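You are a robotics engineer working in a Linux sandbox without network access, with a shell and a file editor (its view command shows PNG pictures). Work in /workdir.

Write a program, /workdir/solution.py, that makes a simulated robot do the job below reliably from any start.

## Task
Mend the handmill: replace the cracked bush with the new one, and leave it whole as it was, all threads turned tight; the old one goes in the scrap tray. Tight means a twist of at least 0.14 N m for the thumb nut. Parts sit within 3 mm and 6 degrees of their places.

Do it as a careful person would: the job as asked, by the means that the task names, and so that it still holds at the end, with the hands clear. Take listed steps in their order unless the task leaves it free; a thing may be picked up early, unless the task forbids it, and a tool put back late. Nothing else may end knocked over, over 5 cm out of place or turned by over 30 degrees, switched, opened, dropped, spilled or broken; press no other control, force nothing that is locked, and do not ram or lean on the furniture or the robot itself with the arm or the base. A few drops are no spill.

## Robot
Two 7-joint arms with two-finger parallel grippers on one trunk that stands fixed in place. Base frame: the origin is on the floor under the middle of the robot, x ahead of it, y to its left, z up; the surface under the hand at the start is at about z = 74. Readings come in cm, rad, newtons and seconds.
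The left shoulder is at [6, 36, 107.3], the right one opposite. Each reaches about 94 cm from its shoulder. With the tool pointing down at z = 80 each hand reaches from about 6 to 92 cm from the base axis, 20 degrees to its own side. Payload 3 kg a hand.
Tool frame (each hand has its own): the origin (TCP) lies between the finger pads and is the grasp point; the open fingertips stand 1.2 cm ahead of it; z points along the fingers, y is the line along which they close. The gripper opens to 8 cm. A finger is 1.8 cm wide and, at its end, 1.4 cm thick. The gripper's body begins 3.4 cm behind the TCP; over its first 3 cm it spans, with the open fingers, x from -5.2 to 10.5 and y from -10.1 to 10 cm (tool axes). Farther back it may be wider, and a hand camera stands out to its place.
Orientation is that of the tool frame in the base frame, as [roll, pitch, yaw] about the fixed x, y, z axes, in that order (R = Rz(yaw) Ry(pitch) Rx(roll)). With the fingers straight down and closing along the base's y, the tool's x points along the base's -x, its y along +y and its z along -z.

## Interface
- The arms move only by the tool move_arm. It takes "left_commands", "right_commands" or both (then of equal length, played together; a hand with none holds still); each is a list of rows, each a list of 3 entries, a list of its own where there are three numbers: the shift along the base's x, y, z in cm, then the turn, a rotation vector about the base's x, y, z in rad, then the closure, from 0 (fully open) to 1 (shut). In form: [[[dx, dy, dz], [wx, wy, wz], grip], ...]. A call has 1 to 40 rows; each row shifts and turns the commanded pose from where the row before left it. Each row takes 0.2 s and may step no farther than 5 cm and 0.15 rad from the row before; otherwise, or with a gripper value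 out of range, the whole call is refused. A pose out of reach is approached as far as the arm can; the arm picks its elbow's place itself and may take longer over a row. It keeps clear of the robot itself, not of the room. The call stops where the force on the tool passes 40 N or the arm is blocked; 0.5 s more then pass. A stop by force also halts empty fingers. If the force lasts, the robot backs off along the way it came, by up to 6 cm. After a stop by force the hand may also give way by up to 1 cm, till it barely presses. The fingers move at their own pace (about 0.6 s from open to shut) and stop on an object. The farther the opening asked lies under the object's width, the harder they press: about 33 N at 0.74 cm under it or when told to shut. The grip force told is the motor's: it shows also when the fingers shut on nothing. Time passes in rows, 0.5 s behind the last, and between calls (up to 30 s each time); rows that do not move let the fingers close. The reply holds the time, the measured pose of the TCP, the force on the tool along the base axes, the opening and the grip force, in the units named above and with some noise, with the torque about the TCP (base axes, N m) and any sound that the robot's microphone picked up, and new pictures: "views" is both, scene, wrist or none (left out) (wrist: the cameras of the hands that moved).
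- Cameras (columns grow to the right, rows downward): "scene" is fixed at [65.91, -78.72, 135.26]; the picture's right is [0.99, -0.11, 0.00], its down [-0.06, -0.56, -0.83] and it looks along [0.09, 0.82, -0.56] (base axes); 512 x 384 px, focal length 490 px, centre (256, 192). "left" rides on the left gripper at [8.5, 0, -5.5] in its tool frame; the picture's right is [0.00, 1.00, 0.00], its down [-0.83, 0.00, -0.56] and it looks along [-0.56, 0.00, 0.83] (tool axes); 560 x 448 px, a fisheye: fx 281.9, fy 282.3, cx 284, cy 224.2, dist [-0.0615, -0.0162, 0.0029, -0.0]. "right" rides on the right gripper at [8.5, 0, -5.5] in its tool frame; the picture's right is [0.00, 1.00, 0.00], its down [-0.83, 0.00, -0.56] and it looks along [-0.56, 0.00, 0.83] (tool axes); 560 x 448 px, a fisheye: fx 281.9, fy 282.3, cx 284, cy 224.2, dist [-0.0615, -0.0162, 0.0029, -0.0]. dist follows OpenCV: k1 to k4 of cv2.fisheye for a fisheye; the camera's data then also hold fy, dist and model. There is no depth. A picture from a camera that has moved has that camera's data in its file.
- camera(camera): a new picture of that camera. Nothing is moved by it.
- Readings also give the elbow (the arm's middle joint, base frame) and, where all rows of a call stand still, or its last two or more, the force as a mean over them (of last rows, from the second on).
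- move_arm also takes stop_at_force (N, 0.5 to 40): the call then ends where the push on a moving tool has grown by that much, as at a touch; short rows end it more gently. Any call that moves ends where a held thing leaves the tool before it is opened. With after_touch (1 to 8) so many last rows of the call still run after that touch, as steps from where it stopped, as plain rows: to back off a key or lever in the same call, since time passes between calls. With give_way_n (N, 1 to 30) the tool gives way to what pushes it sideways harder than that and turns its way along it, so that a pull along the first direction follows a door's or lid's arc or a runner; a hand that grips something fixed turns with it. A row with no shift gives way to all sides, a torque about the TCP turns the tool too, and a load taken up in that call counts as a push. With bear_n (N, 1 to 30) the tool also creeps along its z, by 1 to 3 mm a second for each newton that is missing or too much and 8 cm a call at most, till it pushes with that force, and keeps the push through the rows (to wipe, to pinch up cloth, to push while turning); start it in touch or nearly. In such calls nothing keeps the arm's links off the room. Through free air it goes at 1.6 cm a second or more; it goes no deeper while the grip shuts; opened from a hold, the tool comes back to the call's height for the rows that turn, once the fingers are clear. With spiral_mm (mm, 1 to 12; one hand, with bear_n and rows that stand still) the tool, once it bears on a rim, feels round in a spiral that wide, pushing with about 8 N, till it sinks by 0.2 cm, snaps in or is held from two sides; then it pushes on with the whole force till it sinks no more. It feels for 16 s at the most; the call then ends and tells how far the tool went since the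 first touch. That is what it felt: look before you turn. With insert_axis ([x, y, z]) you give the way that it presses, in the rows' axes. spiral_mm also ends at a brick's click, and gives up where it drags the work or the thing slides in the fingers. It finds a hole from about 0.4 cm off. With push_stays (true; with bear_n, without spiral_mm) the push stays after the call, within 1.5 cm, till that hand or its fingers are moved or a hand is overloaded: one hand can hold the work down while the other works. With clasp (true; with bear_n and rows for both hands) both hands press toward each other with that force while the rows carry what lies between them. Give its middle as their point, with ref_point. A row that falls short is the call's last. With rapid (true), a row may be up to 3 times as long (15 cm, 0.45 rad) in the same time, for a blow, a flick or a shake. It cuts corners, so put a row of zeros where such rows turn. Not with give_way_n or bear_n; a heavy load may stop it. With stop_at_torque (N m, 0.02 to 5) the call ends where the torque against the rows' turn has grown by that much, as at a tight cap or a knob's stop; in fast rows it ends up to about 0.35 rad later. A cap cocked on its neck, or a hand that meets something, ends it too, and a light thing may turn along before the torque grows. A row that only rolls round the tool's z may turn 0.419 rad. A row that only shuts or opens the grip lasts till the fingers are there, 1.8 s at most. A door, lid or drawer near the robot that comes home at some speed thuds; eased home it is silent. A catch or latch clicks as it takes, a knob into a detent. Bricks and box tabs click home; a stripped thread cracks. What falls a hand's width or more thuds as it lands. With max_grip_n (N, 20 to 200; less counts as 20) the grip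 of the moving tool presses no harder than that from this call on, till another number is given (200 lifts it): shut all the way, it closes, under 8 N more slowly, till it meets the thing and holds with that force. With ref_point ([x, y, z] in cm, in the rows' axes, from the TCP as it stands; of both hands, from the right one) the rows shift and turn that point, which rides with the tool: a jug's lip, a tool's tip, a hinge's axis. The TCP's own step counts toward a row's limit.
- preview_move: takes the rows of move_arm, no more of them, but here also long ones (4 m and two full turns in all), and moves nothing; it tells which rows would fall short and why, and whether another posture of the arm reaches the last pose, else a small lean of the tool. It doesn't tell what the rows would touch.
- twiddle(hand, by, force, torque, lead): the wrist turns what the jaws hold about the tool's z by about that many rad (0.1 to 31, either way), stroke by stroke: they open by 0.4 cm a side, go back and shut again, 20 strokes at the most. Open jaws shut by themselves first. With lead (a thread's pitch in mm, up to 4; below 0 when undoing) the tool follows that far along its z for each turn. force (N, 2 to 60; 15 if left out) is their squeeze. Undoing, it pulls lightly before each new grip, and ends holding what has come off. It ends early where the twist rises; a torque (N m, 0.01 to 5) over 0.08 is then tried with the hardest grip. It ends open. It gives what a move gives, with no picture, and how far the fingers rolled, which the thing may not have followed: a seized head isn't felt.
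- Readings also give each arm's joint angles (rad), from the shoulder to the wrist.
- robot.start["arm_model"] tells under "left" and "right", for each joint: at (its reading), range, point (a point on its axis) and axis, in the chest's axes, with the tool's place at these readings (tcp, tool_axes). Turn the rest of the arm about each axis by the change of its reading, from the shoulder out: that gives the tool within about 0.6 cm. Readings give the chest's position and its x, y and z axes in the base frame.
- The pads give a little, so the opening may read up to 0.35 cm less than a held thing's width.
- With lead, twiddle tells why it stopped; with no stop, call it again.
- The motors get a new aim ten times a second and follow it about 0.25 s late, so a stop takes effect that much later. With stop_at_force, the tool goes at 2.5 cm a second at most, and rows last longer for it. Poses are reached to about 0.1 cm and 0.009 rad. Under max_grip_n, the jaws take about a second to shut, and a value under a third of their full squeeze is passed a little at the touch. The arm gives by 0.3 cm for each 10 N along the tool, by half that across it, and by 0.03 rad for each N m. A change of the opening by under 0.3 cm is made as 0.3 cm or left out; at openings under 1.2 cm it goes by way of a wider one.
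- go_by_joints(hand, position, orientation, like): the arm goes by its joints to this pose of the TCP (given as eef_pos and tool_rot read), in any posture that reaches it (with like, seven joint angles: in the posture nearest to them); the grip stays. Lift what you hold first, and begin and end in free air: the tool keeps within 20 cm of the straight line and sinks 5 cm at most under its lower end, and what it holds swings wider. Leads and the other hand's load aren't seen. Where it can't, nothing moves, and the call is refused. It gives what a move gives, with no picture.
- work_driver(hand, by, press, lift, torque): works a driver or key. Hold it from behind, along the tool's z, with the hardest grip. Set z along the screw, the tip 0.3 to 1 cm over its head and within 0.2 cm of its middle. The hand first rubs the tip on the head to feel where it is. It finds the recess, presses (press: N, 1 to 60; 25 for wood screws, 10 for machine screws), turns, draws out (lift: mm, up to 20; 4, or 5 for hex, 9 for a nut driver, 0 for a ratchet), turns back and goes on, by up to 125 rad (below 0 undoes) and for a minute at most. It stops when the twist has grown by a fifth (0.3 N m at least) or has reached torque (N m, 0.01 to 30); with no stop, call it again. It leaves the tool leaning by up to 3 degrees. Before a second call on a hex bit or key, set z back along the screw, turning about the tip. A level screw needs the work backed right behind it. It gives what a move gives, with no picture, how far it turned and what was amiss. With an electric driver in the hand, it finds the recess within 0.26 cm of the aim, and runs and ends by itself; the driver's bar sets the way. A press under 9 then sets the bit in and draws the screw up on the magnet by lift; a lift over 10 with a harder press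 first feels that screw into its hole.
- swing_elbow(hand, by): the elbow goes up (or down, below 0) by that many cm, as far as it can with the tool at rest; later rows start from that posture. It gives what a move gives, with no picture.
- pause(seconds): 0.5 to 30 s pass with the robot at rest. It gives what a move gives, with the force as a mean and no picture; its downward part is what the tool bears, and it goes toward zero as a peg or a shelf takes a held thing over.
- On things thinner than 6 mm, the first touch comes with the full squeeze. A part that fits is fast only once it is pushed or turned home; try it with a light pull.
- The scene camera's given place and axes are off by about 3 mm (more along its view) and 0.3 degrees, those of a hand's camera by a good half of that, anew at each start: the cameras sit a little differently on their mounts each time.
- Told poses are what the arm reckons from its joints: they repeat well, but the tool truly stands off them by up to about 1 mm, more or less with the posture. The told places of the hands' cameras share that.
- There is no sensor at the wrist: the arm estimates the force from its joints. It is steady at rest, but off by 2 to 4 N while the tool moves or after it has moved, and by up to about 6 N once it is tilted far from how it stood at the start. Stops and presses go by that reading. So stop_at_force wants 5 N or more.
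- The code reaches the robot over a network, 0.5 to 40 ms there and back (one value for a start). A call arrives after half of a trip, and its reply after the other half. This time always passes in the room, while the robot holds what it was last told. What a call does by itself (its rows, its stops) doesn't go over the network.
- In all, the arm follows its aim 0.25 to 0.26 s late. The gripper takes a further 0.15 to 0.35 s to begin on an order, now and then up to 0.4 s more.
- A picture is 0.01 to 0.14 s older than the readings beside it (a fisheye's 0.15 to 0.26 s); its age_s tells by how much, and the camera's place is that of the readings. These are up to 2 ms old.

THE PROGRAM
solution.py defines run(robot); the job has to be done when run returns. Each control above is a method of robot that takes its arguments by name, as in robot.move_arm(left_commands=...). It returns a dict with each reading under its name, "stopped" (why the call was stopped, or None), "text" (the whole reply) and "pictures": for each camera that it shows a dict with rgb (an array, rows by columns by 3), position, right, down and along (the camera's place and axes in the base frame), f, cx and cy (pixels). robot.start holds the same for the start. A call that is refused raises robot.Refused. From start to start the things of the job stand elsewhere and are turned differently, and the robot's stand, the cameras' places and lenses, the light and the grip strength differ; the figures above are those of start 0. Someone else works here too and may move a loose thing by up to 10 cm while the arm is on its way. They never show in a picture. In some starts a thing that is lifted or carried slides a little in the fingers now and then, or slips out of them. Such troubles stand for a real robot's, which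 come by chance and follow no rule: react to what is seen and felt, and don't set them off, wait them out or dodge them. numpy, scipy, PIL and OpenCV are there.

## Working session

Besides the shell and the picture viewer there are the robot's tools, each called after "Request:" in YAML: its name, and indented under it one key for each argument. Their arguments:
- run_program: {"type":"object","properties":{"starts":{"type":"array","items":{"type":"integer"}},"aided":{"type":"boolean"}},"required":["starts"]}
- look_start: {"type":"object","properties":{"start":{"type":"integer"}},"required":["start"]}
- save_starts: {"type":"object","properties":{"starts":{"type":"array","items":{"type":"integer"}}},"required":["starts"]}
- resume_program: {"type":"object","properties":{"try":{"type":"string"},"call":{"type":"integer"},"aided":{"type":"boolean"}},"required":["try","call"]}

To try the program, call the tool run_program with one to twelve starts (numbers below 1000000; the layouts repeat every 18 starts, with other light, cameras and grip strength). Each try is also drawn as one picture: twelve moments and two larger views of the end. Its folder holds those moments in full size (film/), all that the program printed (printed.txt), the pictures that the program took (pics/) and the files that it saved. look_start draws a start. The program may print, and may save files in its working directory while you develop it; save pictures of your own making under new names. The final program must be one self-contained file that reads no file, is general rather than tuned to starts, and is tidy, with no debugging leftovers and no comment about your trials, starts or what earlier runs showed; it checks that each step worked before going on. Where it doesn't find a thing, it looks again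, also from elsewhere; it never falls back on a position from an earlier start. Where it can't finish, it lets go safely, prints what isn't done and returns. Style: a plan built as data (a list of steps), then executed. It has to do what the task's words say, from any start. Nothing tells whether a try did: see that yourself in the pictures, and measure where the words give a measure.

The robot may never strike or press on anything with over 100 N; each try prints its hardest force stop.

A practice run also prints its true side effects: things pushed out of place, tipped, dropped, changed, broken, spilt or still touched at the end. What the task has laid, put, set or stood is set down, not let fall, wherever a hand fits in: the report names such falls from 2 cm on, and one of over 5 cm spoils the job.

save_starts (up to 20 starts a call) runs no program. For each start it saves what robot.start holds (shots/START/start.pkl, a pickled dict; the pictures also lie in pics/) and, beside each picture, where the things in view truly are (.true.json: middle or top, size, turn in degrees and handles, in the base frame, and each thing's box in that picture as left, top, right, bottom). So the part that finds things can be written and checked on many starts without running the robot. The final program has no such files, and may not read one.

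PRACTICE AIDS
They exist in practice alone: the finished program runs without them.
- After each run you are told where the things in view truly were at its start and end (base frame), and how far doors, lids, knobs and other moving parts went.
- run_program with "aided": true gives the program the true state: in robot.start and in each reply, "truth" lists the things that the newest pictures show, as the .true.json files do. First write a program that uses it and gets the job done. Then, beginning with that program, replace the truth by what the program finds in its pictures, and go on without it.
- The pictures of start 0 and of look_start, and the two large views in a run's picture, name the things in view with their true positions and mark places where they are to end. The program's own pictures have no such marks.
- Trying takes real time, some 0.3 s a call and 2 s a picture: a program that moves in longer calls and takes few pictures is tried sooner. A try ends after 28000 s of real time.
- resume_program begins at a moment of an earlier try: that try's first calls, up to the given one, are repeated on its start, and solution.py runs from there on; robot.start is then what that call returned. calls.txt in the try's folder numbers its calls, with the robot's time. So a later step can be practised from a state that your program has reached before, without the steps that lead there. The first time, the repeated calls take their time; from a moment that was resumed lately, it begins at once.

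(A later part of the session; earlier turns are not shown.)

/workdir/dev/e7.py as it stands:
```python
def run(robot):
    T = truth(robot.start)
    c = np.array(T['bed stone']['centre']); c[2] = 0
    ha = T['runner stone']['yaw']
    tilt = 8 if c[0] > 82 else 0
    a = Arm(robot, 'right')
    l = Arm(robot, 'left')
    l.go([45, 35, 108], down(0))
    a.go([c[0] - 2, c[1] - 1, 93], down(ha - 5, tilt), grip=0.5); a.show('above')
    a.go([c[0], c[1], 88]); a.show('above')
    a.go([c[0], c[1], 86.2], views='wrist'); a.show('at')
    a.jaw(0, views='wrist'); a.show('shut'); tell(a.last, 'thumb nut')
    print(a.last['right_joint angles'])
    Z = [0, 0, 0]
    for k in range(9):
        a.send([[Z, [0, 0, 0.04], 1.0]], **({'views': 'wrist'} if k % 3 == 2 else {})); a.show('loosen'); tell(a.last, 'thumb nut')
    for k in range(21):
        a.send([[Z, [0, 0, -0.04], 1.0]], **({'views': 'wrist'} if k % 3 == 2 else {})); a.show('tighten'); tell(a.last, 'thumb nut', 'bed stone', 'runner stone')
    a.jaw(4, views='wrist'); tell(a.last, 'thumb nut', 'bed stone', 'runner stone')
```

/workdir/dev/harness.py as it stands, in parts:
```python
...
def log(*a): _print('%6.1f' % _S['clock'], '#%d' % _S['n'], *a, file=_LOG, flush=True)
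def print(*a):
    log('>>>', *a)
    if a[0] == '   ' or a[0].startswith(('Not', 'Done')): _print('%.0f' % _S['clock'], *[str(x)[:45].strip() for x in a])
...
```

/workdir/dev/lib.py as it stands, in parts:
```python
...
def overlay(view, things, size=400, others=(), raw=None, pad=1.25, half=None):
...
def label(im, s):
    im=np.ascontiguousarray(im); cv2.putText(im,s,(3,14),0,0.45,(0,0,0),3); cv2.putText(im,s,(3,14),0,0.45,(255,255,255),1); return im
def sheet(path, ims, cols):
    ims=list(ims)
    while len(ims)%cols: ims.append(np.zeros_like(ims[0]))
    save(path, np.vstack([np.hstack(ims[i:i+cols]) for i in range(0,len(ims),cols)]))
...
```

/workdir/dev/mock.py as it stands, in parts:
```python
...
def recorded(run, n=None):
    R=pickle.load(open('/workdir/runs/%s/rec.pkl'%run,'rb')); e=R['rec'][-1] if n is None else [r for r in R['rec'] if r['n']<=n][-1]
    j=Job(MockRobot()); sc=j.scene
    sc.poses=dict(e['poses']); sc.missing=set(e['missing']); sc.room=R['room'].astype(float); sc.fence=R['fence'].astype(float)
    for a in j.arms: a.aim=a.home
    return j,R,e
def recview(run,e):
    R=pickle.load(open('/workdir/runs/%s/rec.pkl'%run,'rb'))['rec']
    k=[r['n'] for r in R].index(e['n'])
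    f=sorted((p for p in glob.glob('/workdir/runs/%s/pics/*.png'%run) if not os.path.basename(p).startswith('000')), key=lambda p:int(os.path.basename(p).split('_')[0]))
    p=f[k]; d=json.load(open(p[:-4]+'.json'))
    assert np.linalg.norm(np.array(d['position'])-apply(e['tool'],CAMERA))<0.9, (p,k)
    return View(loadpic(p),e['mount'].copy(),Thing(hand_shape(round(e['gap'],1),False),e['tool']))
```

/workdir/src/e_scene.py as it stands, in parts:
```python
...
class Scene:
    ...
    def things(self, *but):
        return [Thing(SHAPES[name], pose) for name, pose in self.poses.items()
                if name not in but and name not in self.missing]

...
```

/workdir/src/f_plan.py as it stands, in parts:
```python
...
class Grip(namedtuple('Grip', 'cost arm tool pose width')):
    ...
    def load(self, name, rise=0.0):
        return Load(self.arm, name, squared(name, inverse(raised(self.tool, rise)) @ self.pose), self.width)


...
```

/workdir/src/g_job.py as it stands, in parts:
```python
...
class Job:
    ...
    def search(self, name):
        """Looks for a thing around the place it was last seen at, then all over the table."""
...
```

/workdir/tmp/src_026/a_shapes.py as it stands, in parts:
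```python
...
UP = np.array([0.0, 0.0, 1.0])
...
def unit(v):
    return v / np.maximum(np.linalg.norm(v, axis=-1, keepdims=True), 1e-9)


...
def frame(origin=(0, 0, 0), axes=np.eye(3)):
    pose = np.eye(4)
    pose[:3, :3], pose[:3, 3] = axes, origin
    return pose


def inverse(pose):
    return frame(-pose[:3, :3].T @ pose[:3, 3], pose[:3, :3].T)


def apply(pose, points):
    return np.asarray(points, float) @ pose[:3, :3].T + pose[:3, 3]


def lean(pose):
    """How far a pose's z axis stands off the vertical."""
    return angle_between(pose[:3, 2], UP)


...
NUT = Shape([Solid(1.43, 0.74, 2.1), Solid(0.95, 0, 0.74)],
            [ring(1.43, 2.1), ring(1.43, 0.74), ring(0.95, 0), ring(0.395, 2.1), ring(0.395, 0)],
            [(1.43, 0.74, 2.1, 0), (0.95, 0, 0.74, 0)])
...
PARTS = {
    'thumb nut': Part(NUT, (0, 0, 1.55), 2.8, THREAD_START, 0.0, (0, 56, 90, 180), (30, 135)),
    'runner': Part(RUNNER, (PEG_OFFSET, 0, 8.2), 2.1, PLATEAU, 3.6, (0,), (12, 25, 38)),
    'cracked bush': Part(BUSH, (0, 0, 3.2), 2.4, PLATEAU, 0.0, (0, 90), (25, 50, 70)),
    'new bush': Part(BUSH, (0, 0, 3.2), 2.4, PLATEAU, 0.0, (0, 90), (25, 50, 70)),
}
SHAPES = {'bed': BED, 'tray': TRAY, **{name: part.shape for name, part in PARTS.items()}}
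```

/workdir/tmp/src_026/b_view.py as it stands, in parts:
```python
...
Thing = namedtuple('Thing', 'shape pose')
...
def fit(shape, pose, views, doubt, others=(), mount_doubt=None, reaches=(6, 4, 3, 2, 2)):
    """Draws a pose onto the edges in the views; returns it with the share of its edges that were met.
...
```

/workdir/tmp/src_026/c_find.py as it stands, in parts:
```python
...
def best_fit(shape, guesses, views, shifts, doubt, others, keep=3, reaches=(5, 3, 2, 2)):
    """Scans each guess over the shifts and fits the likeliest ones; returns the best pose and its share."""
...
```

View /workdir/runs/029_start412/film.png

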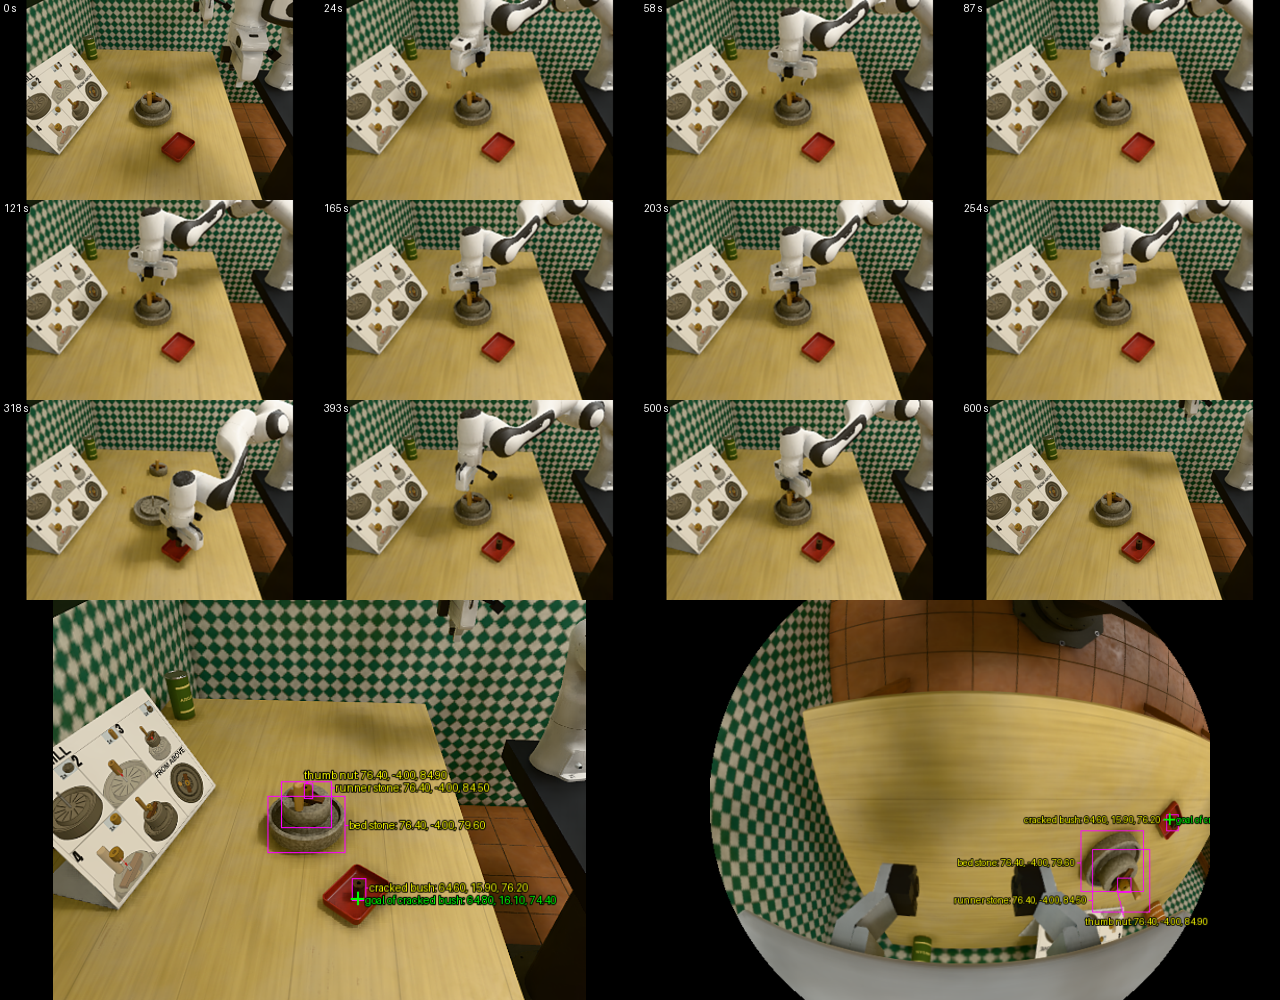

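Request:
run_program:
  starts: [510,511,512,513,514,515,516,517,518,519,520,521]

```text
start 510: the program ran to its end; ended at 616 s after 232 calls; force stops 0; side effects: none; picture: runs/030_start510/film.png
truly, at the start (base frame, cm): bed stone middle [71.3, -0.1, 79.6], turned -107.0 degrees; new bush middle [74.1, -19.0, 75.8], turned -119.0 degrees; runner stone middle [71.3, -0.1, 84.5], turned 43.0 degrees; thumb nut middle [71.3, -0.1, 84.9], turned -107.0 degrees; cracked bush middle [71.3, -0.1, 80.8], turned -107.0 degrees; scrap tray top [68.9, 23.5, 74.4], turned -61.0 degrees; scrap tray middle [68.9, 23.5, 75.1], turned -61.0 degrees
truly, at the end (base frame, cm): bed stone middle [71.2, -0.1, 79.6], turned -108.0 degrees; new bush middle [71.3, 0.0, 80.8], turned -128.0 degrees; runner stone middle [71.2, -0.1, 84.5], turned 42.0 degrees; thumb nut middle [71.2, -0.1, 84.9], turned -19.0 degrees; cracked bush middle [68.7, 23.5, 76.2], turned -77.0 degrees; scrap tray top [68.9, 23.5, 74.4], turned -61.0 degrees
308  the new bush is not where it was
616 Done: the handmill is mended.

start 511: the program ran to its end; ended at 583 s after 211 calls; force stops 0; side effects: none; picture: runs/030_start511/film.png
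truly, at the start (base frame, cm): bed stone middle [76.7, -5.9, 79.6], turned -126.0 degrees; new bush middle [78.1, -22.3, 75.8], turned 40.0 degrees; runner stone middle [76.7, -5.9, 84.5], turned 24.0 degrees; thumb nut middle [76.7, -5.9, 84.9], turned -126.0 degrees; cracked bush middle [76.7, -5.9, 80.8], turned -126.0 degrees; scrap tray top [90.3, 16.1, 74.4], turned -58.0 degrees; scrap tray middle [90.3, 16.1, 75.1], turned -58.0 degrees
truly, at the end (base frame, cm): bed stone middle [76.6, -5.9, 79.6], turned -126.0 degrees; new bush middle [76.6, -5.9, 80.8], turned 47.0 degrees; runner stone middle [76.7, -5.9, 84.5], turned 27.0 degrees; thumb nut middle [76.6, -5.9, 84.9], turned -29.0 degrees; cracked bush middle [89.2, 17.7, 76.2], turned -153.0 degrees; scrap tray top [90.3, 16.1, 74.4], turned -58.0 degrees
583 Done: the handmill is mended.

start 512: the program ran to its end; ended at 582 s after 255 calls; force stops 0; side effects: none; picture: runs/030_start512/film.png
truly, at the start (base frame, cm): bed stone middle [67.0, -11.8, 79.6], turned -90.0 degrees; new bush middle [80.4, -18.6, 75.8], turned -111.0 degrees; runner stone middle [67.0, -11.8, 84.5], turned 60.0 degrees; thumb nut middle [67.0, -11.8, 84.9], turned -90.0 degrees; cracked bush middle [67.0, -11.8, 80.8], turned -90.0 degrees; scrap tray top [72.2, 6.5, 74.4], turned -114.0 degrees; scrap tray middle [72.2, 6.5, 75.1], turned -114.0 degrees
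truly, at the end (base frame, cm): bed stone middle [67.0, -11.9, 79.6], turned -91.0 degrees; new bush middle [67.0, -11.9, 80.8], turned -106.0 degrees; runner stone middle [67.0, -11.9, 84.5], turned 58.0 degrees; thumb nut middle [67.0, -11.9, 84.9], turned -26.0 degrees; cracked bush middle [72.0, 6.3, 76.2], turned -87.0 degrees; scrap tray top [72.2, 6.5, 74.4], turned -114.0 degrees
582 Done: the handmill is mended.

start 513: the program ran to its end; ended at 613 s after 226 calls; force stops 0; side effects: none; picture: runs/030_start513/film.png
truly, at the start (base frame, cm): bed stone middle [75.6, -11.3, 79.6], turned -111.0 degrees; new bush middle [82.9, -28.3, 75.8], turned -155.0 degrees; runner stone middle [75.6, -11.3, 84.5], turned 39.0 degrees; thumb nut middle [75.6, -11.3, 84.9], turned -111.0 degrees; cracked bush middle [75.6, -11.3, 80.8], turned -111.0 degrees; scrap tray top [80.4, 16.6, 74.4], turned -85.0 degrees; scrap tray middle [80.4, 16.6, 75.1], turned -85.0 degrees
truly, at the end (base frame, cm): bed stone middle [75.6, -11.3, 79.6], turned -111.0 degrees; new bush middle [75.6, -11.3, 80.8], turned -139.0 degrees; runner stone middle [75.7, -11.3, 84.5], turned 38.0 degrees; thumb nut middle [75.6, -11.3, 84.9], turned -54.0 degrees; cracked bush middle [80.6, 16.6, 76.2], turned -81.0 degrees; scrap tray top [80.4, 16.6, 74.4], turned -85.0 degrees
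380  the thumb nut is not where it was
613 Done: the handmill is mended.

start 514: the program ran to its end; ended at 584 s after 212 calls; force stops 0; side effects: none; picture: runs/030_start514/film.png
truly, at the start (base frame, cm): bed stone middle [67.8, -0.4, 79.6], turned -119.0 degrees; new bush middle [87.4, 6.9, 75.8], turned 152.0 degrees; runner stone middle [67.8, -0.4, 84.5], turned 31.0 degrees; thumb nut middle [67.8, -0.4, 84.9], turned -119.0 degrees; cracked bush middle [67.8, -0.4, 80.8], turned -119.0 degrees; scrap tray top [71.8, 20.4, 74.4], turned -74.0 degrees; scrap tray middle [71.8, 20.4, 75.1], turned -74.0 degrees
truly, at the end (base frame, cm): bed stone middle [67.7, -0.3, 79.6], turned -119.0 degrees; new bush middle [67.7, -0.3, 80.8], turned -89.0 degrees; runner stone middle [67.8, -0.3, 84.5], turned 31.0 degrees; thumb nut middle [67.7, -0.3, 84.9], turned -92.0 degrees; cracked bush middle [71.6, 20.4, 76.2], turned -102.0 degrees; scrap tray top [71.8, 20.4, 74.4], turned -74.0 degrees
584 Done: the handmill is mended.

start 515: the program ran to its end; ended at 563 s after 208 calls; force stops 0; side effects: none; picture: runs/030_start515/film.png
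truly, at the start (base frame, cm): bed stone middle [74.6, -5.8, 79.6], turned -79.0 degrees; new bush middle [60.1, -25.6, 75.8], turned 116.0 degrees; runner stone middle [74.6, -5.8, 84.5], turned 71.0 degrees; thumb nut middle [74.6, -5.8, 84.9], turned -79.0 degrees; cracked bush middle [74.6, -5.8, 80.8], turned -79.0 degrees; scrap tray top [79.2, 15.3, 74.4], turned -115.0 degrees; scrap tray middle [79.2, 15.3, 75.1], turned -115.0 degrees
truly, at the end (base frame, cm): bed stone middle [74.6, -5.8, 79.6], turned -80.0 degrees; new bush middle [74.6, -5.8, 80.8], turned 125.0 degrees; runner stone middle [74.6, -5.8, 84.5], turned 71.0 degrees; thumb nut middle [74.6, -5.8, 84.9], turned -41.0 degrees; cracked bush middle [79.3, 15.1, 76.2], turned -64.0 degrees; scrap tray top [79.2, 15.3, 74.4], turned -115.0 degrees
563 Done: the handmill is mended.

start 516: the program ran to its end; ended at 625 s after 233 calls; force stops 0; side effects: none; picture: runs/030_start516/film.png
truly, at the start (base frame, cm): bed stone middle [78.0, -6.5, 79.6], turned -117.0 degrees; new bush middle [58.9, -18.6, 75.8], turned 97.0 degrees; runner stone middle [78.0, -6.5, 84.5], turned 33.0 degrees; thumb nut middle [78.0, -6.5, 84.9], turned -117.0 degrees; cracked bush middle [78.0, -6.5, 80.8], turned -117.0 degrees; scrap tray top [87.7, 15.3, 74.4], turned -74.0 degrees; scrap tray middle [87.7, 15.3, 75.1], turned -74.0 degrees
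truly, at the end (base frame, cm): bed stone middle [78.0, -6.6, 79.6], turned -117.0 degrees; new bush middle [78.0, -6.6, 80.8], turned 78.0 degrees; runner stone middle [78.1, -6.6, 84.5], turned 33.0 degrees; thumb nut middle [78.0, -6.6, 84.9], turned -51.0 degrees; cracked bush middle [87.3, 17.3, 76.2], turned -100.0 degrees; scrap tray top [87.7, 15.3, 74.4], turned -74.0 degrees
314  the new bush is not where it was
625 Done: the handmill is mended.

start 517: the program ran to its end; ended at 552 s after 209 calls; force stops 0; side effects: none; picture: runs/030_start517/film.png
truly, at the start (base frame, cm): bed stone middle [72.3, -15.6, 79.6], turned -83.0 degrees; new bush middle [63.9, -35.0, 75.8], turned 105.0 degrees; runner stone middle [72.3, -15.6, 84.5], turned 67.0 degrees; thumb nut middle [72.3, -15.6, 84.9], turned -83.0 degrees; cracked bush middle [72.3, -15.6, 80.8], turned -83.0 degrees; scrap tray top [81.3, 6.8, 74.4], turned -103.0 degrees; scrap tray middle [81.3, 6.8, 75.1], turned -103.0 degrees
truly, at the end (base frame, cm): bed stone middle [72.3, -15.5, 79.6], turned -83.0 degrees; new bush middle [72.2, -15.6, 80.8], turned 131.0 degrees; runner stone middle [72.3, -15.6, 84.5], turned 67.0 degrees; thumb nut middle [72.3, -15.5, 84.9], turned -51.0 degrees; cracked bush middle [80.8, 4.9, 76.2], turned 125.0 degrees; scrap tray top [81.3, 6.8, 74.4], turned -103.0 degrees
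552 Done: the handmill is mended.

start 518: the program ran to its end; ended at 532 s after 203 calls; force stops 0; side effects: none; picture: runs/030_start518/film.png
truly, at the start (base frame, cm): bed stone middle [75.9, -8.8, 79.6], turned -76.0 degrees; new bush middle [85.8, -30.1, 75.8], turned 127.0 degrees; runner stone middle [75.9, -8.8, 84.5], turned 74.0 degrees; thumb nut middle [75.9, -8.8, 84.9], turned -76.0 degrees; cracked bush middle [75.9, -8.8, 80.8], turned -76.0 degrees; scrap tray top [69.3, 19.9, 74.4], turned -106.0 degrees; scrap tray middle [69.3, 19.9, 75.1], turned -106.0 degrees
truly, at the end (base frame, cm): bed stone middle [75.8, -8.8, 79.6], turned -76.0 degrees; new bush middle [75.8, -8.8, 80.8], turned 148.0 degrees; runner stone middle [75.8, -8.7, 84.5], turned 74.0 degrees; thumb nut middle [75.8, -8.8, 84.9], turned -16.0 degrees; cracked bush middle [68.9, 17.8, 76.2], turned 99.0 degrees; scrap tray top [69.3, 19.9, 74.4], turned -106.0 degrees
532 Done: the handmill is mended.

start 519: the program ran to its end; ended at 750 s after 255 calls; force stops 0; side effects: none; picture: runs/030_start519/film.png
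truly, at the start (base frame, cm): bed stone middle [82.9, -12.2, 79.6], turned -123.0 degrees; new bush middle [60.0, -13.4, 75.8], turned 45.0 degrees; runner stone middle [82.9, -12.2, 84.5], turned 27.0 degrees; thumb nut middle [82.9, -12.2, 84.9], turned -123.0 degrees; cracked bush middle [82.9, -12.2, 80.8], turned -123.0 degrees; scrap tray top [71.8, 14.1, 74.4], turned -85.0 degrees; scrap tray middle [71.8, 14.1, 75.1], turned -85.0 degrees
truly, at the end (base frame, cm): bed stone middle [82.8, -12.2, 79.6], turned -123.0 degrees; new bush middle [82.8, -12.2, 80.8], turned 48.0 degrees; runner stone middle [82.9, -12.3, 84.5], turned 28.0 degrees; thumb nut middle [82.8, -12.2, 84.9], turned 19.0 degrees; cracked bush middle [71.9, 12.0, 76.2], turned -121.0 degrees; scrap tray top [71.8, 14.1, 74.4], turned -85.0 degrees
372  the runner is not where it was
454  the thumb nut slipped out of the fingers
750 Done: the handmill is mended.

start 520: the program ran to its end; ended at 681 s after 263 calls; force stops 0; side effects: none; picture: runs/030_start520/film.png
truly, at the start (base frame, cm): bed stone middle [76.4, -4.0, 79.6], turned -74.0 degrees; new bush middle [91.6, -25.6, 75.8], turned -179.0 degrees; runner stone middle [76.4, -4.0, 84.5], turned 76.0 degrees; thumb nut middle [76.4, -4.0, 84.9], turned -74.0 degrees; cracked bush middle [76.4, -4.0, 80.8], turned -74.0 degrees; scrap tray top [64.8, 16.1, 74.4], turned -127.0 degrees; scrap tray middle [64.8, 16.1, 75.1], turned -127.0 degrees
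truly, at the end (base frame, cm): bed stone middle [76.4, -4.0, 79.6], turned -75.0 degrees; new bush middle [76.4, -4.0, 80.8], turned -65.0 degrees; runner stone middle [76.5, -4.0, 84.5], turned 76.0 degrees; thumb nut middle [76.4, -4.0, 84.9], turned -30.0 degrees; cracked bush middle [64.6, 16.0, 76.2], turned -71.0 degrees; scrap tray top [64.8, 16.1, 74.4], turned -127.0 degrees
327  the runner slipped out of the fingers
407  the thumb nut slipped out of the fingers
681 Done: the handmill is mended.

start 521: the program ran to its end; ended at 535 s after 203 calls; force stops 0; side effects: none; picture: runs/030_start521/film.png
truly, at the start (base frame, cm): bed stone middle [68.4, -20.6, 79.6], turned -84.0 degrees; new bush middle [57.4, -36.8, 75.8], turned -178.0 degrees; runner stone middle [68.4, -20.6, 84.5], turned 66.0 degrees; thumb nut middle [68.4, -20.6, 84.9], turned -84.0 degrees; cracked bush middle [68.4, -20.6, 80.8], turned -84.0 degrees; scrap tray top [77.5, 7.8, 74.4], turned -94.0 degrees; scrap tray middle [77.5, 7.8, 75.1], turned -94.0 degrees
truly, at the end (base frame, cm): bed stone middle [68.5, -20.6, 79.6], turned -85.0 degrees; new bush middle [68.5, -20.6, 80.8], turned -164.0 degrees; runner stone middle [68.5, -20.7, 84.5], turned 65.0 degrees; thumb nut middle [68.5, -20.6, 84.9], turned -42.0 degrees; cracked bush middle [77.4, 5.8, 76.2], turned 80.0 degrees; scrap tray top [77.5, 7.8, 74.4], turned -94.0 degrees
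535 Done: the handmill is mended.
```

```bash
cd /workdir && cat > tmp/m.py <<'EOF'
import sys,re,glob,numpy as np
for f in sorted(glob.glob('runs/%s*/log.txt'%sys.argv[1])):
    L=open(f).read().split('\n'); F=[]; step=''; loads={}
    for l in L:
        m=re.search(r'#(\d+) .*? F \[(.*?)\]',l)
        if m: F.append((round(float(np.linalg.norm(eval(m[2])))),m[1]))
        m=re.search(r'>>> (\S.*)',l)
        if m: step=m[1]
        m=re.search(r'measure_load ([a-z]+)',l)
        if m and ('back' in step or 'spindle' in step): loads[m[1]]=loads.get(m[1],0)+1
    T=[float(re.search(r'mean (\S+)',l)[1]) for l in L if 'slow_stroke' in l]
    print(f.split('/')[1],'maxF',max(F),'loads',loads,'slow',len(T),'twist %.2f'%(T[-2]-T[-1]) if len(T)>1 else '')
EOF
python3 tmp/m.py 030; python3 tmp/m.py 028 | cut -c1-90; awk '/put the runner back/,/put the thumb nut back/' runs/030_start511/log.txt | grep -v " mv " | cut -c1-150; grep turn_runner runs/030_start511/log.txt
```

```text
030_start510 maxF (11, '146') loads {'new': 2, 'runner': 2, 'thumb': 2} slow 3 twist 0.20
030_start511 maxF (10, '62') loads {'new': 2, 'runner': 2, 'thumb': 2} slow 3 twist 0.21
030_start512 maxF (8, '55') loads {'new': 2, 'runner': 2, 'thumb': 7} slow 5 twist 0.27
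030_start513 maxF (8, '58') loads {'new': 2, 'runner': 2, 'thumb': 2} slow 3 twist 0.27
030_start514 maxF (7, '40') loads {'new': 2, 'runner': 2, 'thumb': 2} slow 3 twist 0.25
030_start515 maxF (7, '57') loads {'new': 2, 'runner': 2, 'thumb': 2} slow 3 twist 0.27
030_start516 maxF (9, '59') loads {'new': 2, 'runner': 2, 'thumb': 2} slow 3 twist 0.22
030_start517 maxF (9, '60') loads {'new': 2, 'runner': 2, 'thumb': 2} slow 3 twist 0.24
030_start518 maxF (8, '61') loads {'new': 2, 'runner': 2, 'thumb': 2} slow 3 twist 0.16
030_start519 maxF (9, '68') loads {'new': 2, 'runner': 2, 'thumb': 2} slow 3 twist 0.17
030_start520 maxF (8, '60') loads {'new': 2, 'runner': 2, 'thumb': 3} slow 3 twist 0.25
030_start521 maxF (9, '55') loads {'new': 2, 'runner': 2, 'thumb': 2} slow 3 twist 0.40
028_start412 maxF (8, '185') loads {'new': 2, 'runner': 2, 'thumb': 2} slow 3 twist 0.27
028_start424 maxF (7, '88') loads {'new': 2, 'runner': 2, 'thumb': 2} slow 3 twist 0.29
028_start430 maxF (8, '119') loads {'new': 2, 'runner': 2, 'thumb': 2} slow 3 twist 0.21
028_start434 maxF (8, '129') loads {'new': 2, 'runner': 2, 'thumb': 2} slow 3 twist 0.24
028_start442 maxF (8, '61') loads {'new': 2, 'runner': 2, 'thumb': 2} slow 3 twist 0.17
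028_start448 maxF (7, '121') loads {'new': 2, 'runner': 2, 'thumb': 2} slow 3 twist 0.32
028_start452 maxF (8, '61') loads {'new': 2, 'runner': 2, 'thumb': 2} slow 3 twist 0.22
028_start460 maxF (8, '68') loads {'new': 2, 'runner': 2, 'thumb': 2} slow 3 twist 0.20
028_start466 maxF (9, '79') loads {'new': 2, 'runner': 2, 'thumb': 2} slow 3 twist 0.18
028_start470 maxF (8, '61') loads {'new': 2, 'runner': 2, 'thumb': 2} slow 3 twist 0.38
028_start484 maxF (8, '121') loads {'new': 2, 'runner': 2, 'thumb': 2} slow 3 twist 0.19
028_start502 maxF (8, '55') loads {'new': 2, 'runner': 2, 'thumb': 2} slow 3 twist 0.19
 342.2 #113 >>> put the runner back
 342.2 #114 choose ('right', '[60.85  8.77 82.2 ] yaw 43 slant 8 cost 13') (4.2s)
 342.2 #114 route right to [60.85  8.77 88.7 ] yaw 43 slant 8 top 88.7 q [0.33 0.94 0.13] 
 351.2 #117 measure bed q0.73  
 351.2 #117 measure runner q0.80  
 357.4 #123 choose ('right', '[80.56 -4.23 87.27] yaw 144 slant 8 cost 0') 
 357.4 #123 put_down runner spindle [76.71 -5.93 79.  ] lean 0
 357.4 #123 route right to [80.56 -4.23 95.37] yaw 144 slant 8 top 95.6 q [0.53 0.9  0.21] 
 363.5 #125 measure_load runner q0.67 inhand [-2.39  3.41  8.37]  
 363.5 #125 measure bed q0.69  
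 363.5 #125 measure tray q1.00  
 373.0 #130 measure_load runner q0.71 inhand [-2.32  3.37  8.26]  
 377.2 #133 measure runner q0.78  
 377.2 #133 >>> put the thumb nut back and turn it tight
  33.1 #12 turn_runner q0.80  
```

```bash
cd /workdir && awk '/put the thumb nut back/,/at_nut|route right to.*xx/' runs/030_start512/log.txt | sed -n 12,52p | sed "s/{'stop_at_force'/{'s'/; s/stopped in row \([0-9]*\).*/STOP \1/; s/{'views': 'wrist'}/V/" | cut -c1-125; grep measure_bed runs/030_start512/log.txt
```

```text
 335.1 #135      mv r 10 {'s': 10} [76.02, -33.09, 75.55] F [0.0, 0.3, 0.9] Tz 0.13 gap 4.17  
 335.8 #136      mv r 1  [76.07, -32.99, 75.58] F [0.3, 0.6, 0.3] Tz 0.1 gap 4.17  
 337.4 #137      mv r 1  [76.06, -33.0, 75.55] F [0.3, 0.4, 0.6] Tz 0.1 gap 2.79  
 337.4 #138 choose ('right', '[ 67.05 -11.94  86.26] yaw 22 slant 0 cost 0') 
 337.4 #138 put_down thumb nut spindle [ 67.04 -11.94  84.71] lean 1
 337.4 #138 route right to [ 67.05 -11.94  89.26] yaw 22 slant 0 top 89.3 q [0.02 0.91 0.02] 
 341.3 #139      mv r 15  [67.03, -11.95, 89.24] F [1.1, -0.2, -1.3] Tz 0.05 gap 2.79  
 342.3 #140      mv r 2 V [67.03, -11.94, 89.26] F [1.7, 0.2, -1.2] Tz 0.05 gap 2.79  
 342.3 #140 measure_load thumb nut q0.70 inhand [ 0.19 -0.04  1.85]  
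 342.3 #140 measure bed q0.69  
 342.3 #140 measure tray q1.00  
 343.6 #141      mv r 1  [67.16, -11.9, 89.25] F [-0.4, -0.1, -1.1] Tz 0.0 gap 2.79  
 344.9 #142      mv r 4 {'s': 7} [67.17, -11.92, 87.53] F [0.4, 0.3, -0.1] Tz 0.12 gap 2.79  
 346.3 #143      mv r 5 {'s': 7.0} [67.15, -11.93, 87.02] F [0.7, -0.2, 0.6] Tz 0.15 gap 2.79 STOP 4
 347.2 #144      mv r 2 V [67.15, -11.93, 87.01] F [0.6, -0.1, 0.6] Tz 0.15 gap 2.79  
 347.2 #144 measure_load thumb nut q0.70 inhand [-0.06  0.02  1.96]  
 348.2 #145      mv r 2 {'s': 25} [67.14, -11.93, 87.68] F [0.0, 0.1, -1.6] Tz 0.07 gap 2.79  
 348.9 #146      mv r 1  [66.8, -12.01, 87.71] F [0.9, -0.2, -1.1] Tz 0.14 gap 2.79  
 349.6 #147      mv r 1 {'s': 7} [66.8, -12.02, 87.68] F [0.9, 0.2, -0.9] Tz 0.14 gap 2.79  
 351.3 #148      mv r 5 {'s': 7.0} [66.79, -12.02, 87.14] F [0.0, 0.6, 1.0] Tz 0.17 gap 2.79 STOP 5
 352.2 #149      mv r 2 V [66.79, -12.02, 87.14] F [-0.1, 0.6, 1.1] Tz 0.16 gap 2.79  
 352.2 #149 measure_load thumb nut q0.72 inhand [ 0.16 -0.03  1.87]  
 353.0 #150      mv r 1 {'s': 25} [66.79, -12.04, 87.51] F [0.6, 0.3, -0.3] Tz 0.08 gap 2.79  
 353.7 #151      mv r 1  [67.25, -11.81, 87.58] F [-0.3, 0.5, -1.0] Tz 0.1 gap 2.79  
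 354.4 #152      mv r 1 {'s': 7} [67.25, -11.82, 87.57] F [-0.3, 0.4, -1.0] Tz 0.13 gap 2.79  
 355.9 #153      mv r 5 {'s': 7.0} [67.24, -11.84, 87.12] F [0.3, -0.1, 0.1] Tz 0.19 gap 2.79 STOP 5
 356.8 #154      mv r 2 V [67.24, -11.84, 87.12] F [-0.2, -0.3, 0.3] Tz 0.18 gap 2.79  
 356.8 #154 measure_load thumb nut q0.68 inhand [-0.12 -0.01  1.99]  
 358.1 #155      mv r 2 {'s': 25} [67.25, -11.85, 87.68] F [0.4, -0.5, -1.3] Tz 0.14 gap 2.79  
 358.9 #156      mv r 1  [66.98, -12.1, 87.63] F [1.2, 1.1, -1.2] Tz 0.22 gap 2.79  
 359.6 #157      mv r 1 {'s': 7} [66.97, -12.1, 87.73] F [1.7, 1.2, -1.2] Tz 0.17 gap 2.79  
 361.4 #158      mv r 5 {'s': 7.0} [66.96, -12.04, 87.02] F [0.6, 1.4, -0.3] Tz 0.13 gap 2.79 STOP 5
 362.3 #159      mv r 2 V [66.94, -12.07, 87.05] F [1.1, 3.2, 0.1] Tz 0.15 gap 2.79  
 362.3 #159 measure_load thumb nut q0.72 inhand [-0.16  0.01  2.01]  
 363.3 #160      mv r 2 {'s': 25} [66.93, -12.15, 87.59] F [-0.8, 0.8, -1.3] Tz 0.07 gap 2.79  
 364.0 #161      mv r 1  [66.77, -11.98, 87.67] F [0.7, 0.3, -0.7] Tz 0.08 gap 2.79  
 364.8 #162      mv r 1 {'s': 7} [66.78, -11.98, 87.65] F [0.4, 0.5, -0.5] Tz 0.09 gap 2.79  
 365.5 #163      mv r 1  [66.83, -11.88, 87.76] F [-0.3, -0.1, -0.7] Tz 0.07 gap 2.79  
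 367.1 #164      mv r 5 {'s': 7.0} [66.84, -11.86, 87.15] F [0.8, 0.8, 0.3] Tz 0.02 gap 2.79 STOP 5
 368.1 #165      mv r 2 V [66.84, -11.86, 87.15] F [0.2, 0.8, 0.6] Tz 0.02 gap 2.79  
 368.1 #165 measure_load thumb nut q0.69 inhand [ 0.08 -0.03  1.91]  
  32.0 #12 measure_bed right [-0.02 -0.05  0.12  0.01 -0.   -0.01] 3 views  
```

```bash
cd /workdir && cat > tmp/c512.py <<'EOF'
exec(open('/workdir/dev/mock.py').read())
run='030_start512'; ims=[]
for n in (140,144,149):
    j,R,e=recorded(run,n); v=recview(run,e); name,lp=e['load']; tool=e['tool']
    if n==140: first=lp; print('prior',lp[:3,3])
    out=[]
    for dx in (-0.2,0,0.2):
        p,q=fit(NUT,tool@frame([dx,0,0])@first,[v],[0.3,0.3,0.3,3,3,0],j.scene.things(),reaches=(5,3,2,2)); h=inverse(tool)@p
        out.append('%s mid %s lean %.1f q%.2f'%(h[:3,3],apply(h,NUT.middle),lean(p),q))
        if n<149: ims.append(label(overlay(v,[Thing(NUT,p)],size=330),'%d dx %.1f q%.2f'%(n,dx,q)))
    print(n,' | '.join(out))
sheet('tmp/c512.png',ims,3)
EOF
python3 tmp/c512.py; awk '/put the thumb nut back/,/xx/' runs/030_start512/log.txt | grep -A7 "#165 measure_load" | cut -c1-110
```

```text
prior [-0.   -0.    1.55]
140 [-0.26  0.    1.5 ] mid [-0.28  0.    0.08] lean 1.0 q0.24 | [-0.04  0.09  1.53] mid [-0.04  0.09  0.11] lean 0.6 q0.23 | [0.23 0.07 1.5 ] mid [0.22 0.07 0.08] lean 0.7 q0.23
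144 [-0.14 -0.03  1.54] mid [-0.14 -0.05  0.12] lean 0.8 q0.20 | [0.05 0.   1.56] mid [ 0.04 -0.01  0.14] lean 0.8 q0.18 | [ 0.2  -0.04  1.54] mid [ 0.19 -0.04  0.12] lean 0.3 q0.19
149 [-0.22 -0.03  1.53] mid [-0.23 -0.03  0.11] lean 0.2 q0.21 | [-0.05 -0.02  1.56] mid [-0.06 -0.02  0.14] lean 0.6 q0.18 | [0.2  0.05 1.51] mid [0.19 0.05 0.09] lean 0.2 q0.19
 368.1 #165 measure_load thumb nut q0.69 inhand [ 0.08 -0.03  1.91]  
 369.1 #166      mv r 1 {'stop_at_force': 25} [66.84, -11.89, 87.55] F [0.9, 0.7, -1.6] Tz -0.03 gap 2.79  
 369.9 #167      mv r 1  [67.0, -12.09, 87.57] F [0.0, 0.5, 0.1] Tz 0.02 gap 2.79  
 370.6 #168      mv r 1 {'stop_at_force': 7} [66.99, -12.08, 87.57] F [-0.1, 0.5, 0.1] Tz 0.01 gap 2.79  
 372.4 #169      mv r 5 {'stop_at_force': 7.0} [67.05, -11.95, 86.59] F [2.4, 3.0, -0.2] Tz 0.13 gap 2.79 stop
 373.3 #170      mv r 2 {'views': 'wrist'} [67.05, -11.95, 86.59] F [2.4, 3.2, 0.0] Tz 0.14 gap 2.79  
 373.3 #170 measure_load thumb nut q0.72 inhand [ 0.12 -0.02  1.88]  
 374.5 #171      mv r 1  [67.02, -12.13, 86.58] F [0.7, 0.7, -0.8] Tz 0.05 gap 4.17  
```

```bash
cd /workdir && sed -i 's/tool@frame(\[dx,0,0\])@first/tool@frame([dx,0,0.37-0.4*dx])@first/' tmp/c512.py && python3 tmp/c512.py
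```

```text
prior [-0.   -0.    1.55]
140 [-0.1  -0.02  2.01] mid [-0.1  -0.03  0.59] lean 0.5 q0.69 | [ 0.01 -0.03  1.94] mid [ 0.01 -0.03  0.52] lean 0.8 q0.72 | [ 0.16 -0.04  1.87] mid [ 0.14 -0.04  0.45] lean 1.3 q0.71
144 [-0.1   0.02  1.98] mid [-0.1   0.02  0.56] lean 0.5 q0.69 | [-0.05  0.02  1.95] mid [-0.05  0.02  0.53] lean 0.4 q0.71 | [0.16 0.02 1.84] mid [0.13 0.02 0.42] lean 0.8 q0.72
149 [-0.1  -0.    2.01] mid [-0.1  -0.01  0.59] lean 0.2 q0.71 | [-0.06 -0.01  1.98] mid [-0.06 -0.01  0.56] lean 0.2 q0.71 | [ 0.17 -0.03  1.87] mid [ 0.14 -0.03  0.45] lean 1.1 q0.72
```

View /workdir/tmp/c512.png

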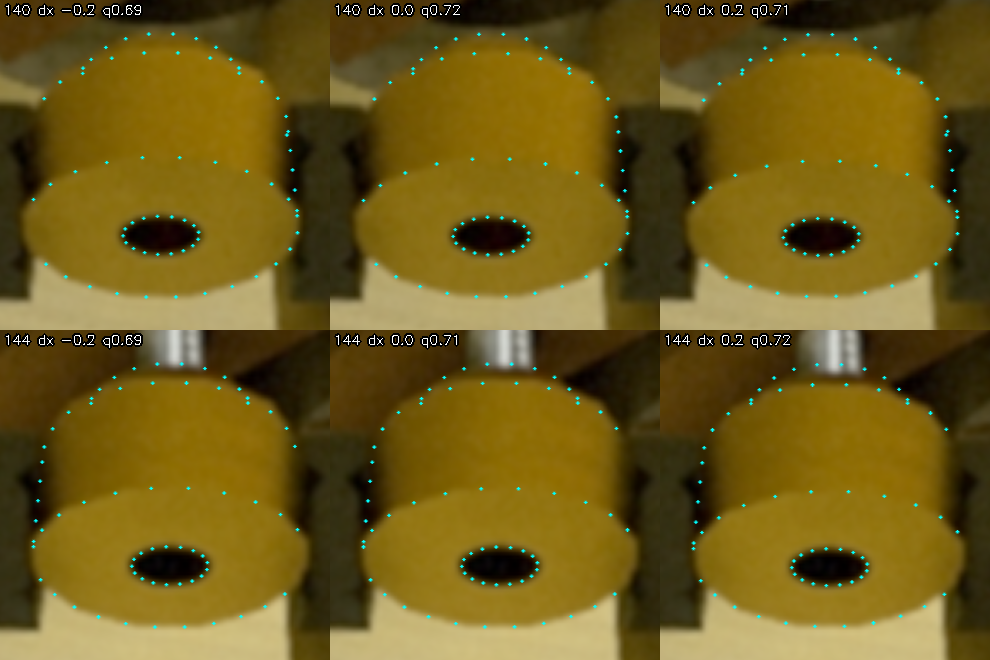

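```bash
cd /workdir && cat > tmp/cload.py <<'EOF'
exec(open('/workdir/dev/mock.py').read())
import re, collections
D=collections.defaultdict(list)
for d in sorted(glob.glob('runs/%s_start*'%sys.argv[1])):
    run=d.split('/')[1]; R=pickle.load(open(d+'/rec.pkl','rb'))['rec']; L=open(d+'/log.txt').read()
    for m in re.finditer(r'#(\d+) put_down ([a-z ]+) spindle',L):
        n0,name=int(m[1]),m[2]
        es=list(itertools.takewhile(lambda e:e['load'] and e['load'][0]==name,[e for e in R if e['n']>n0]))
        if len(es)<2: continue
        e,z=es[0],es[-1]; v=recview(run,e); tool=e['tool']; pose=tool@e['load'][1]; sh=SHAPES[name]
        others=[Thing(SHAPES[k],p) for k,p in e['poses'].items()]
        across=unit(np.cross(tool[:3,1],UP)); a=3*(name=='runner')
        slides=np.array([zz*UP+x*across for zz in np.arange(-3.0,0.61,0.12) for x in np.arange(-0.48,0.49,0.12)])
        sinks=np.outer(np.arange(-3.0,0.61,0.06),UP)
        res=[(pose,0),best_fit(sh,[pose],[v],slides,[0.3,0.3,0.3,3,3,a],others),best_fit(sh,[pose],[v],sinks,[0.1,0.1,0.3,3,3,a],others),best_fit(sh,[pose],[v],sinks,[0.05,0.05,0.3,3,3,a],others)]
        row=[]
        for p,q in res:
            mouth=apply(z['tool']@inverse(tool)@p,PARTS[name].mouth*UP); err=mouth-z['poses']['bed'][:3,3]
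            row+=[err@unit(np.cross(z['tool'][:3,1],UP)),q]
        D[name].append(row)
for k,v in D.items():
    v=np.array(v); print(k,len(v),'mean',v[:,::2].mean(0),'sd',v[:,::2].std(0).round(3),'max',abs(v[:,::2]).max(0),'q',v[:,1::2].mean(0),'worst q drop',(v[:,3]-v[:,5]).max().round(2))
EOF
python3 tmp/cload.py 028 > tmp/a.txt & python3 tmp/cload.py 030; wait; cat tmp/a.txt
```

```text
new bush 12 mean [-0.01  0.01  0.   -0.01] sd [0.05 0.03 0.03 0.05] max [0.11 0.07 0.06 0.1 ] q [0.   0.93 0.93 0.9 ] worst q drop 0.05
runner 12 mean [0.09 0.04 0.1  0.11] sd [0.18 0.04 0.16 0.17] max [0.61 0.13 0.59 0.63] q [0.   0.72 0.68 0.63] worst q drop 0.18
thumb nut 12 mean [-0.01  0.03 -0.02 -0.02] sd [0.03 0.07 0.04 0.03] max [0.09 0.16 0.09 0.09] q [0.   0.75 0.75 0.74] worst q drop 0.06
new bush 12 mean [0.04 0.01 0.04 0.03] sd [0.12 0.04 0.08 0.11] max [0.26 0.07 0.2  0.25] q [0.   0.85 0.75 0.68] worst q drop 0.52
runner 12 mean [-0.07  0.01 -0.03 -0.05] sd [0.04 0.02 0.06 0.05] max [0.16 0.05 0.2  0.19] q [0.   0.74 0.72 0.66] worst q drop 0.16
thumb nut 12 mean [0.01 0.01 0.01 0.01] sd [0.05 0.05 0.04 0.04] max [0.08 0.11 0.08 0.08] q [0.   0.74 0.75 0.74] worst q drop 0.0
```

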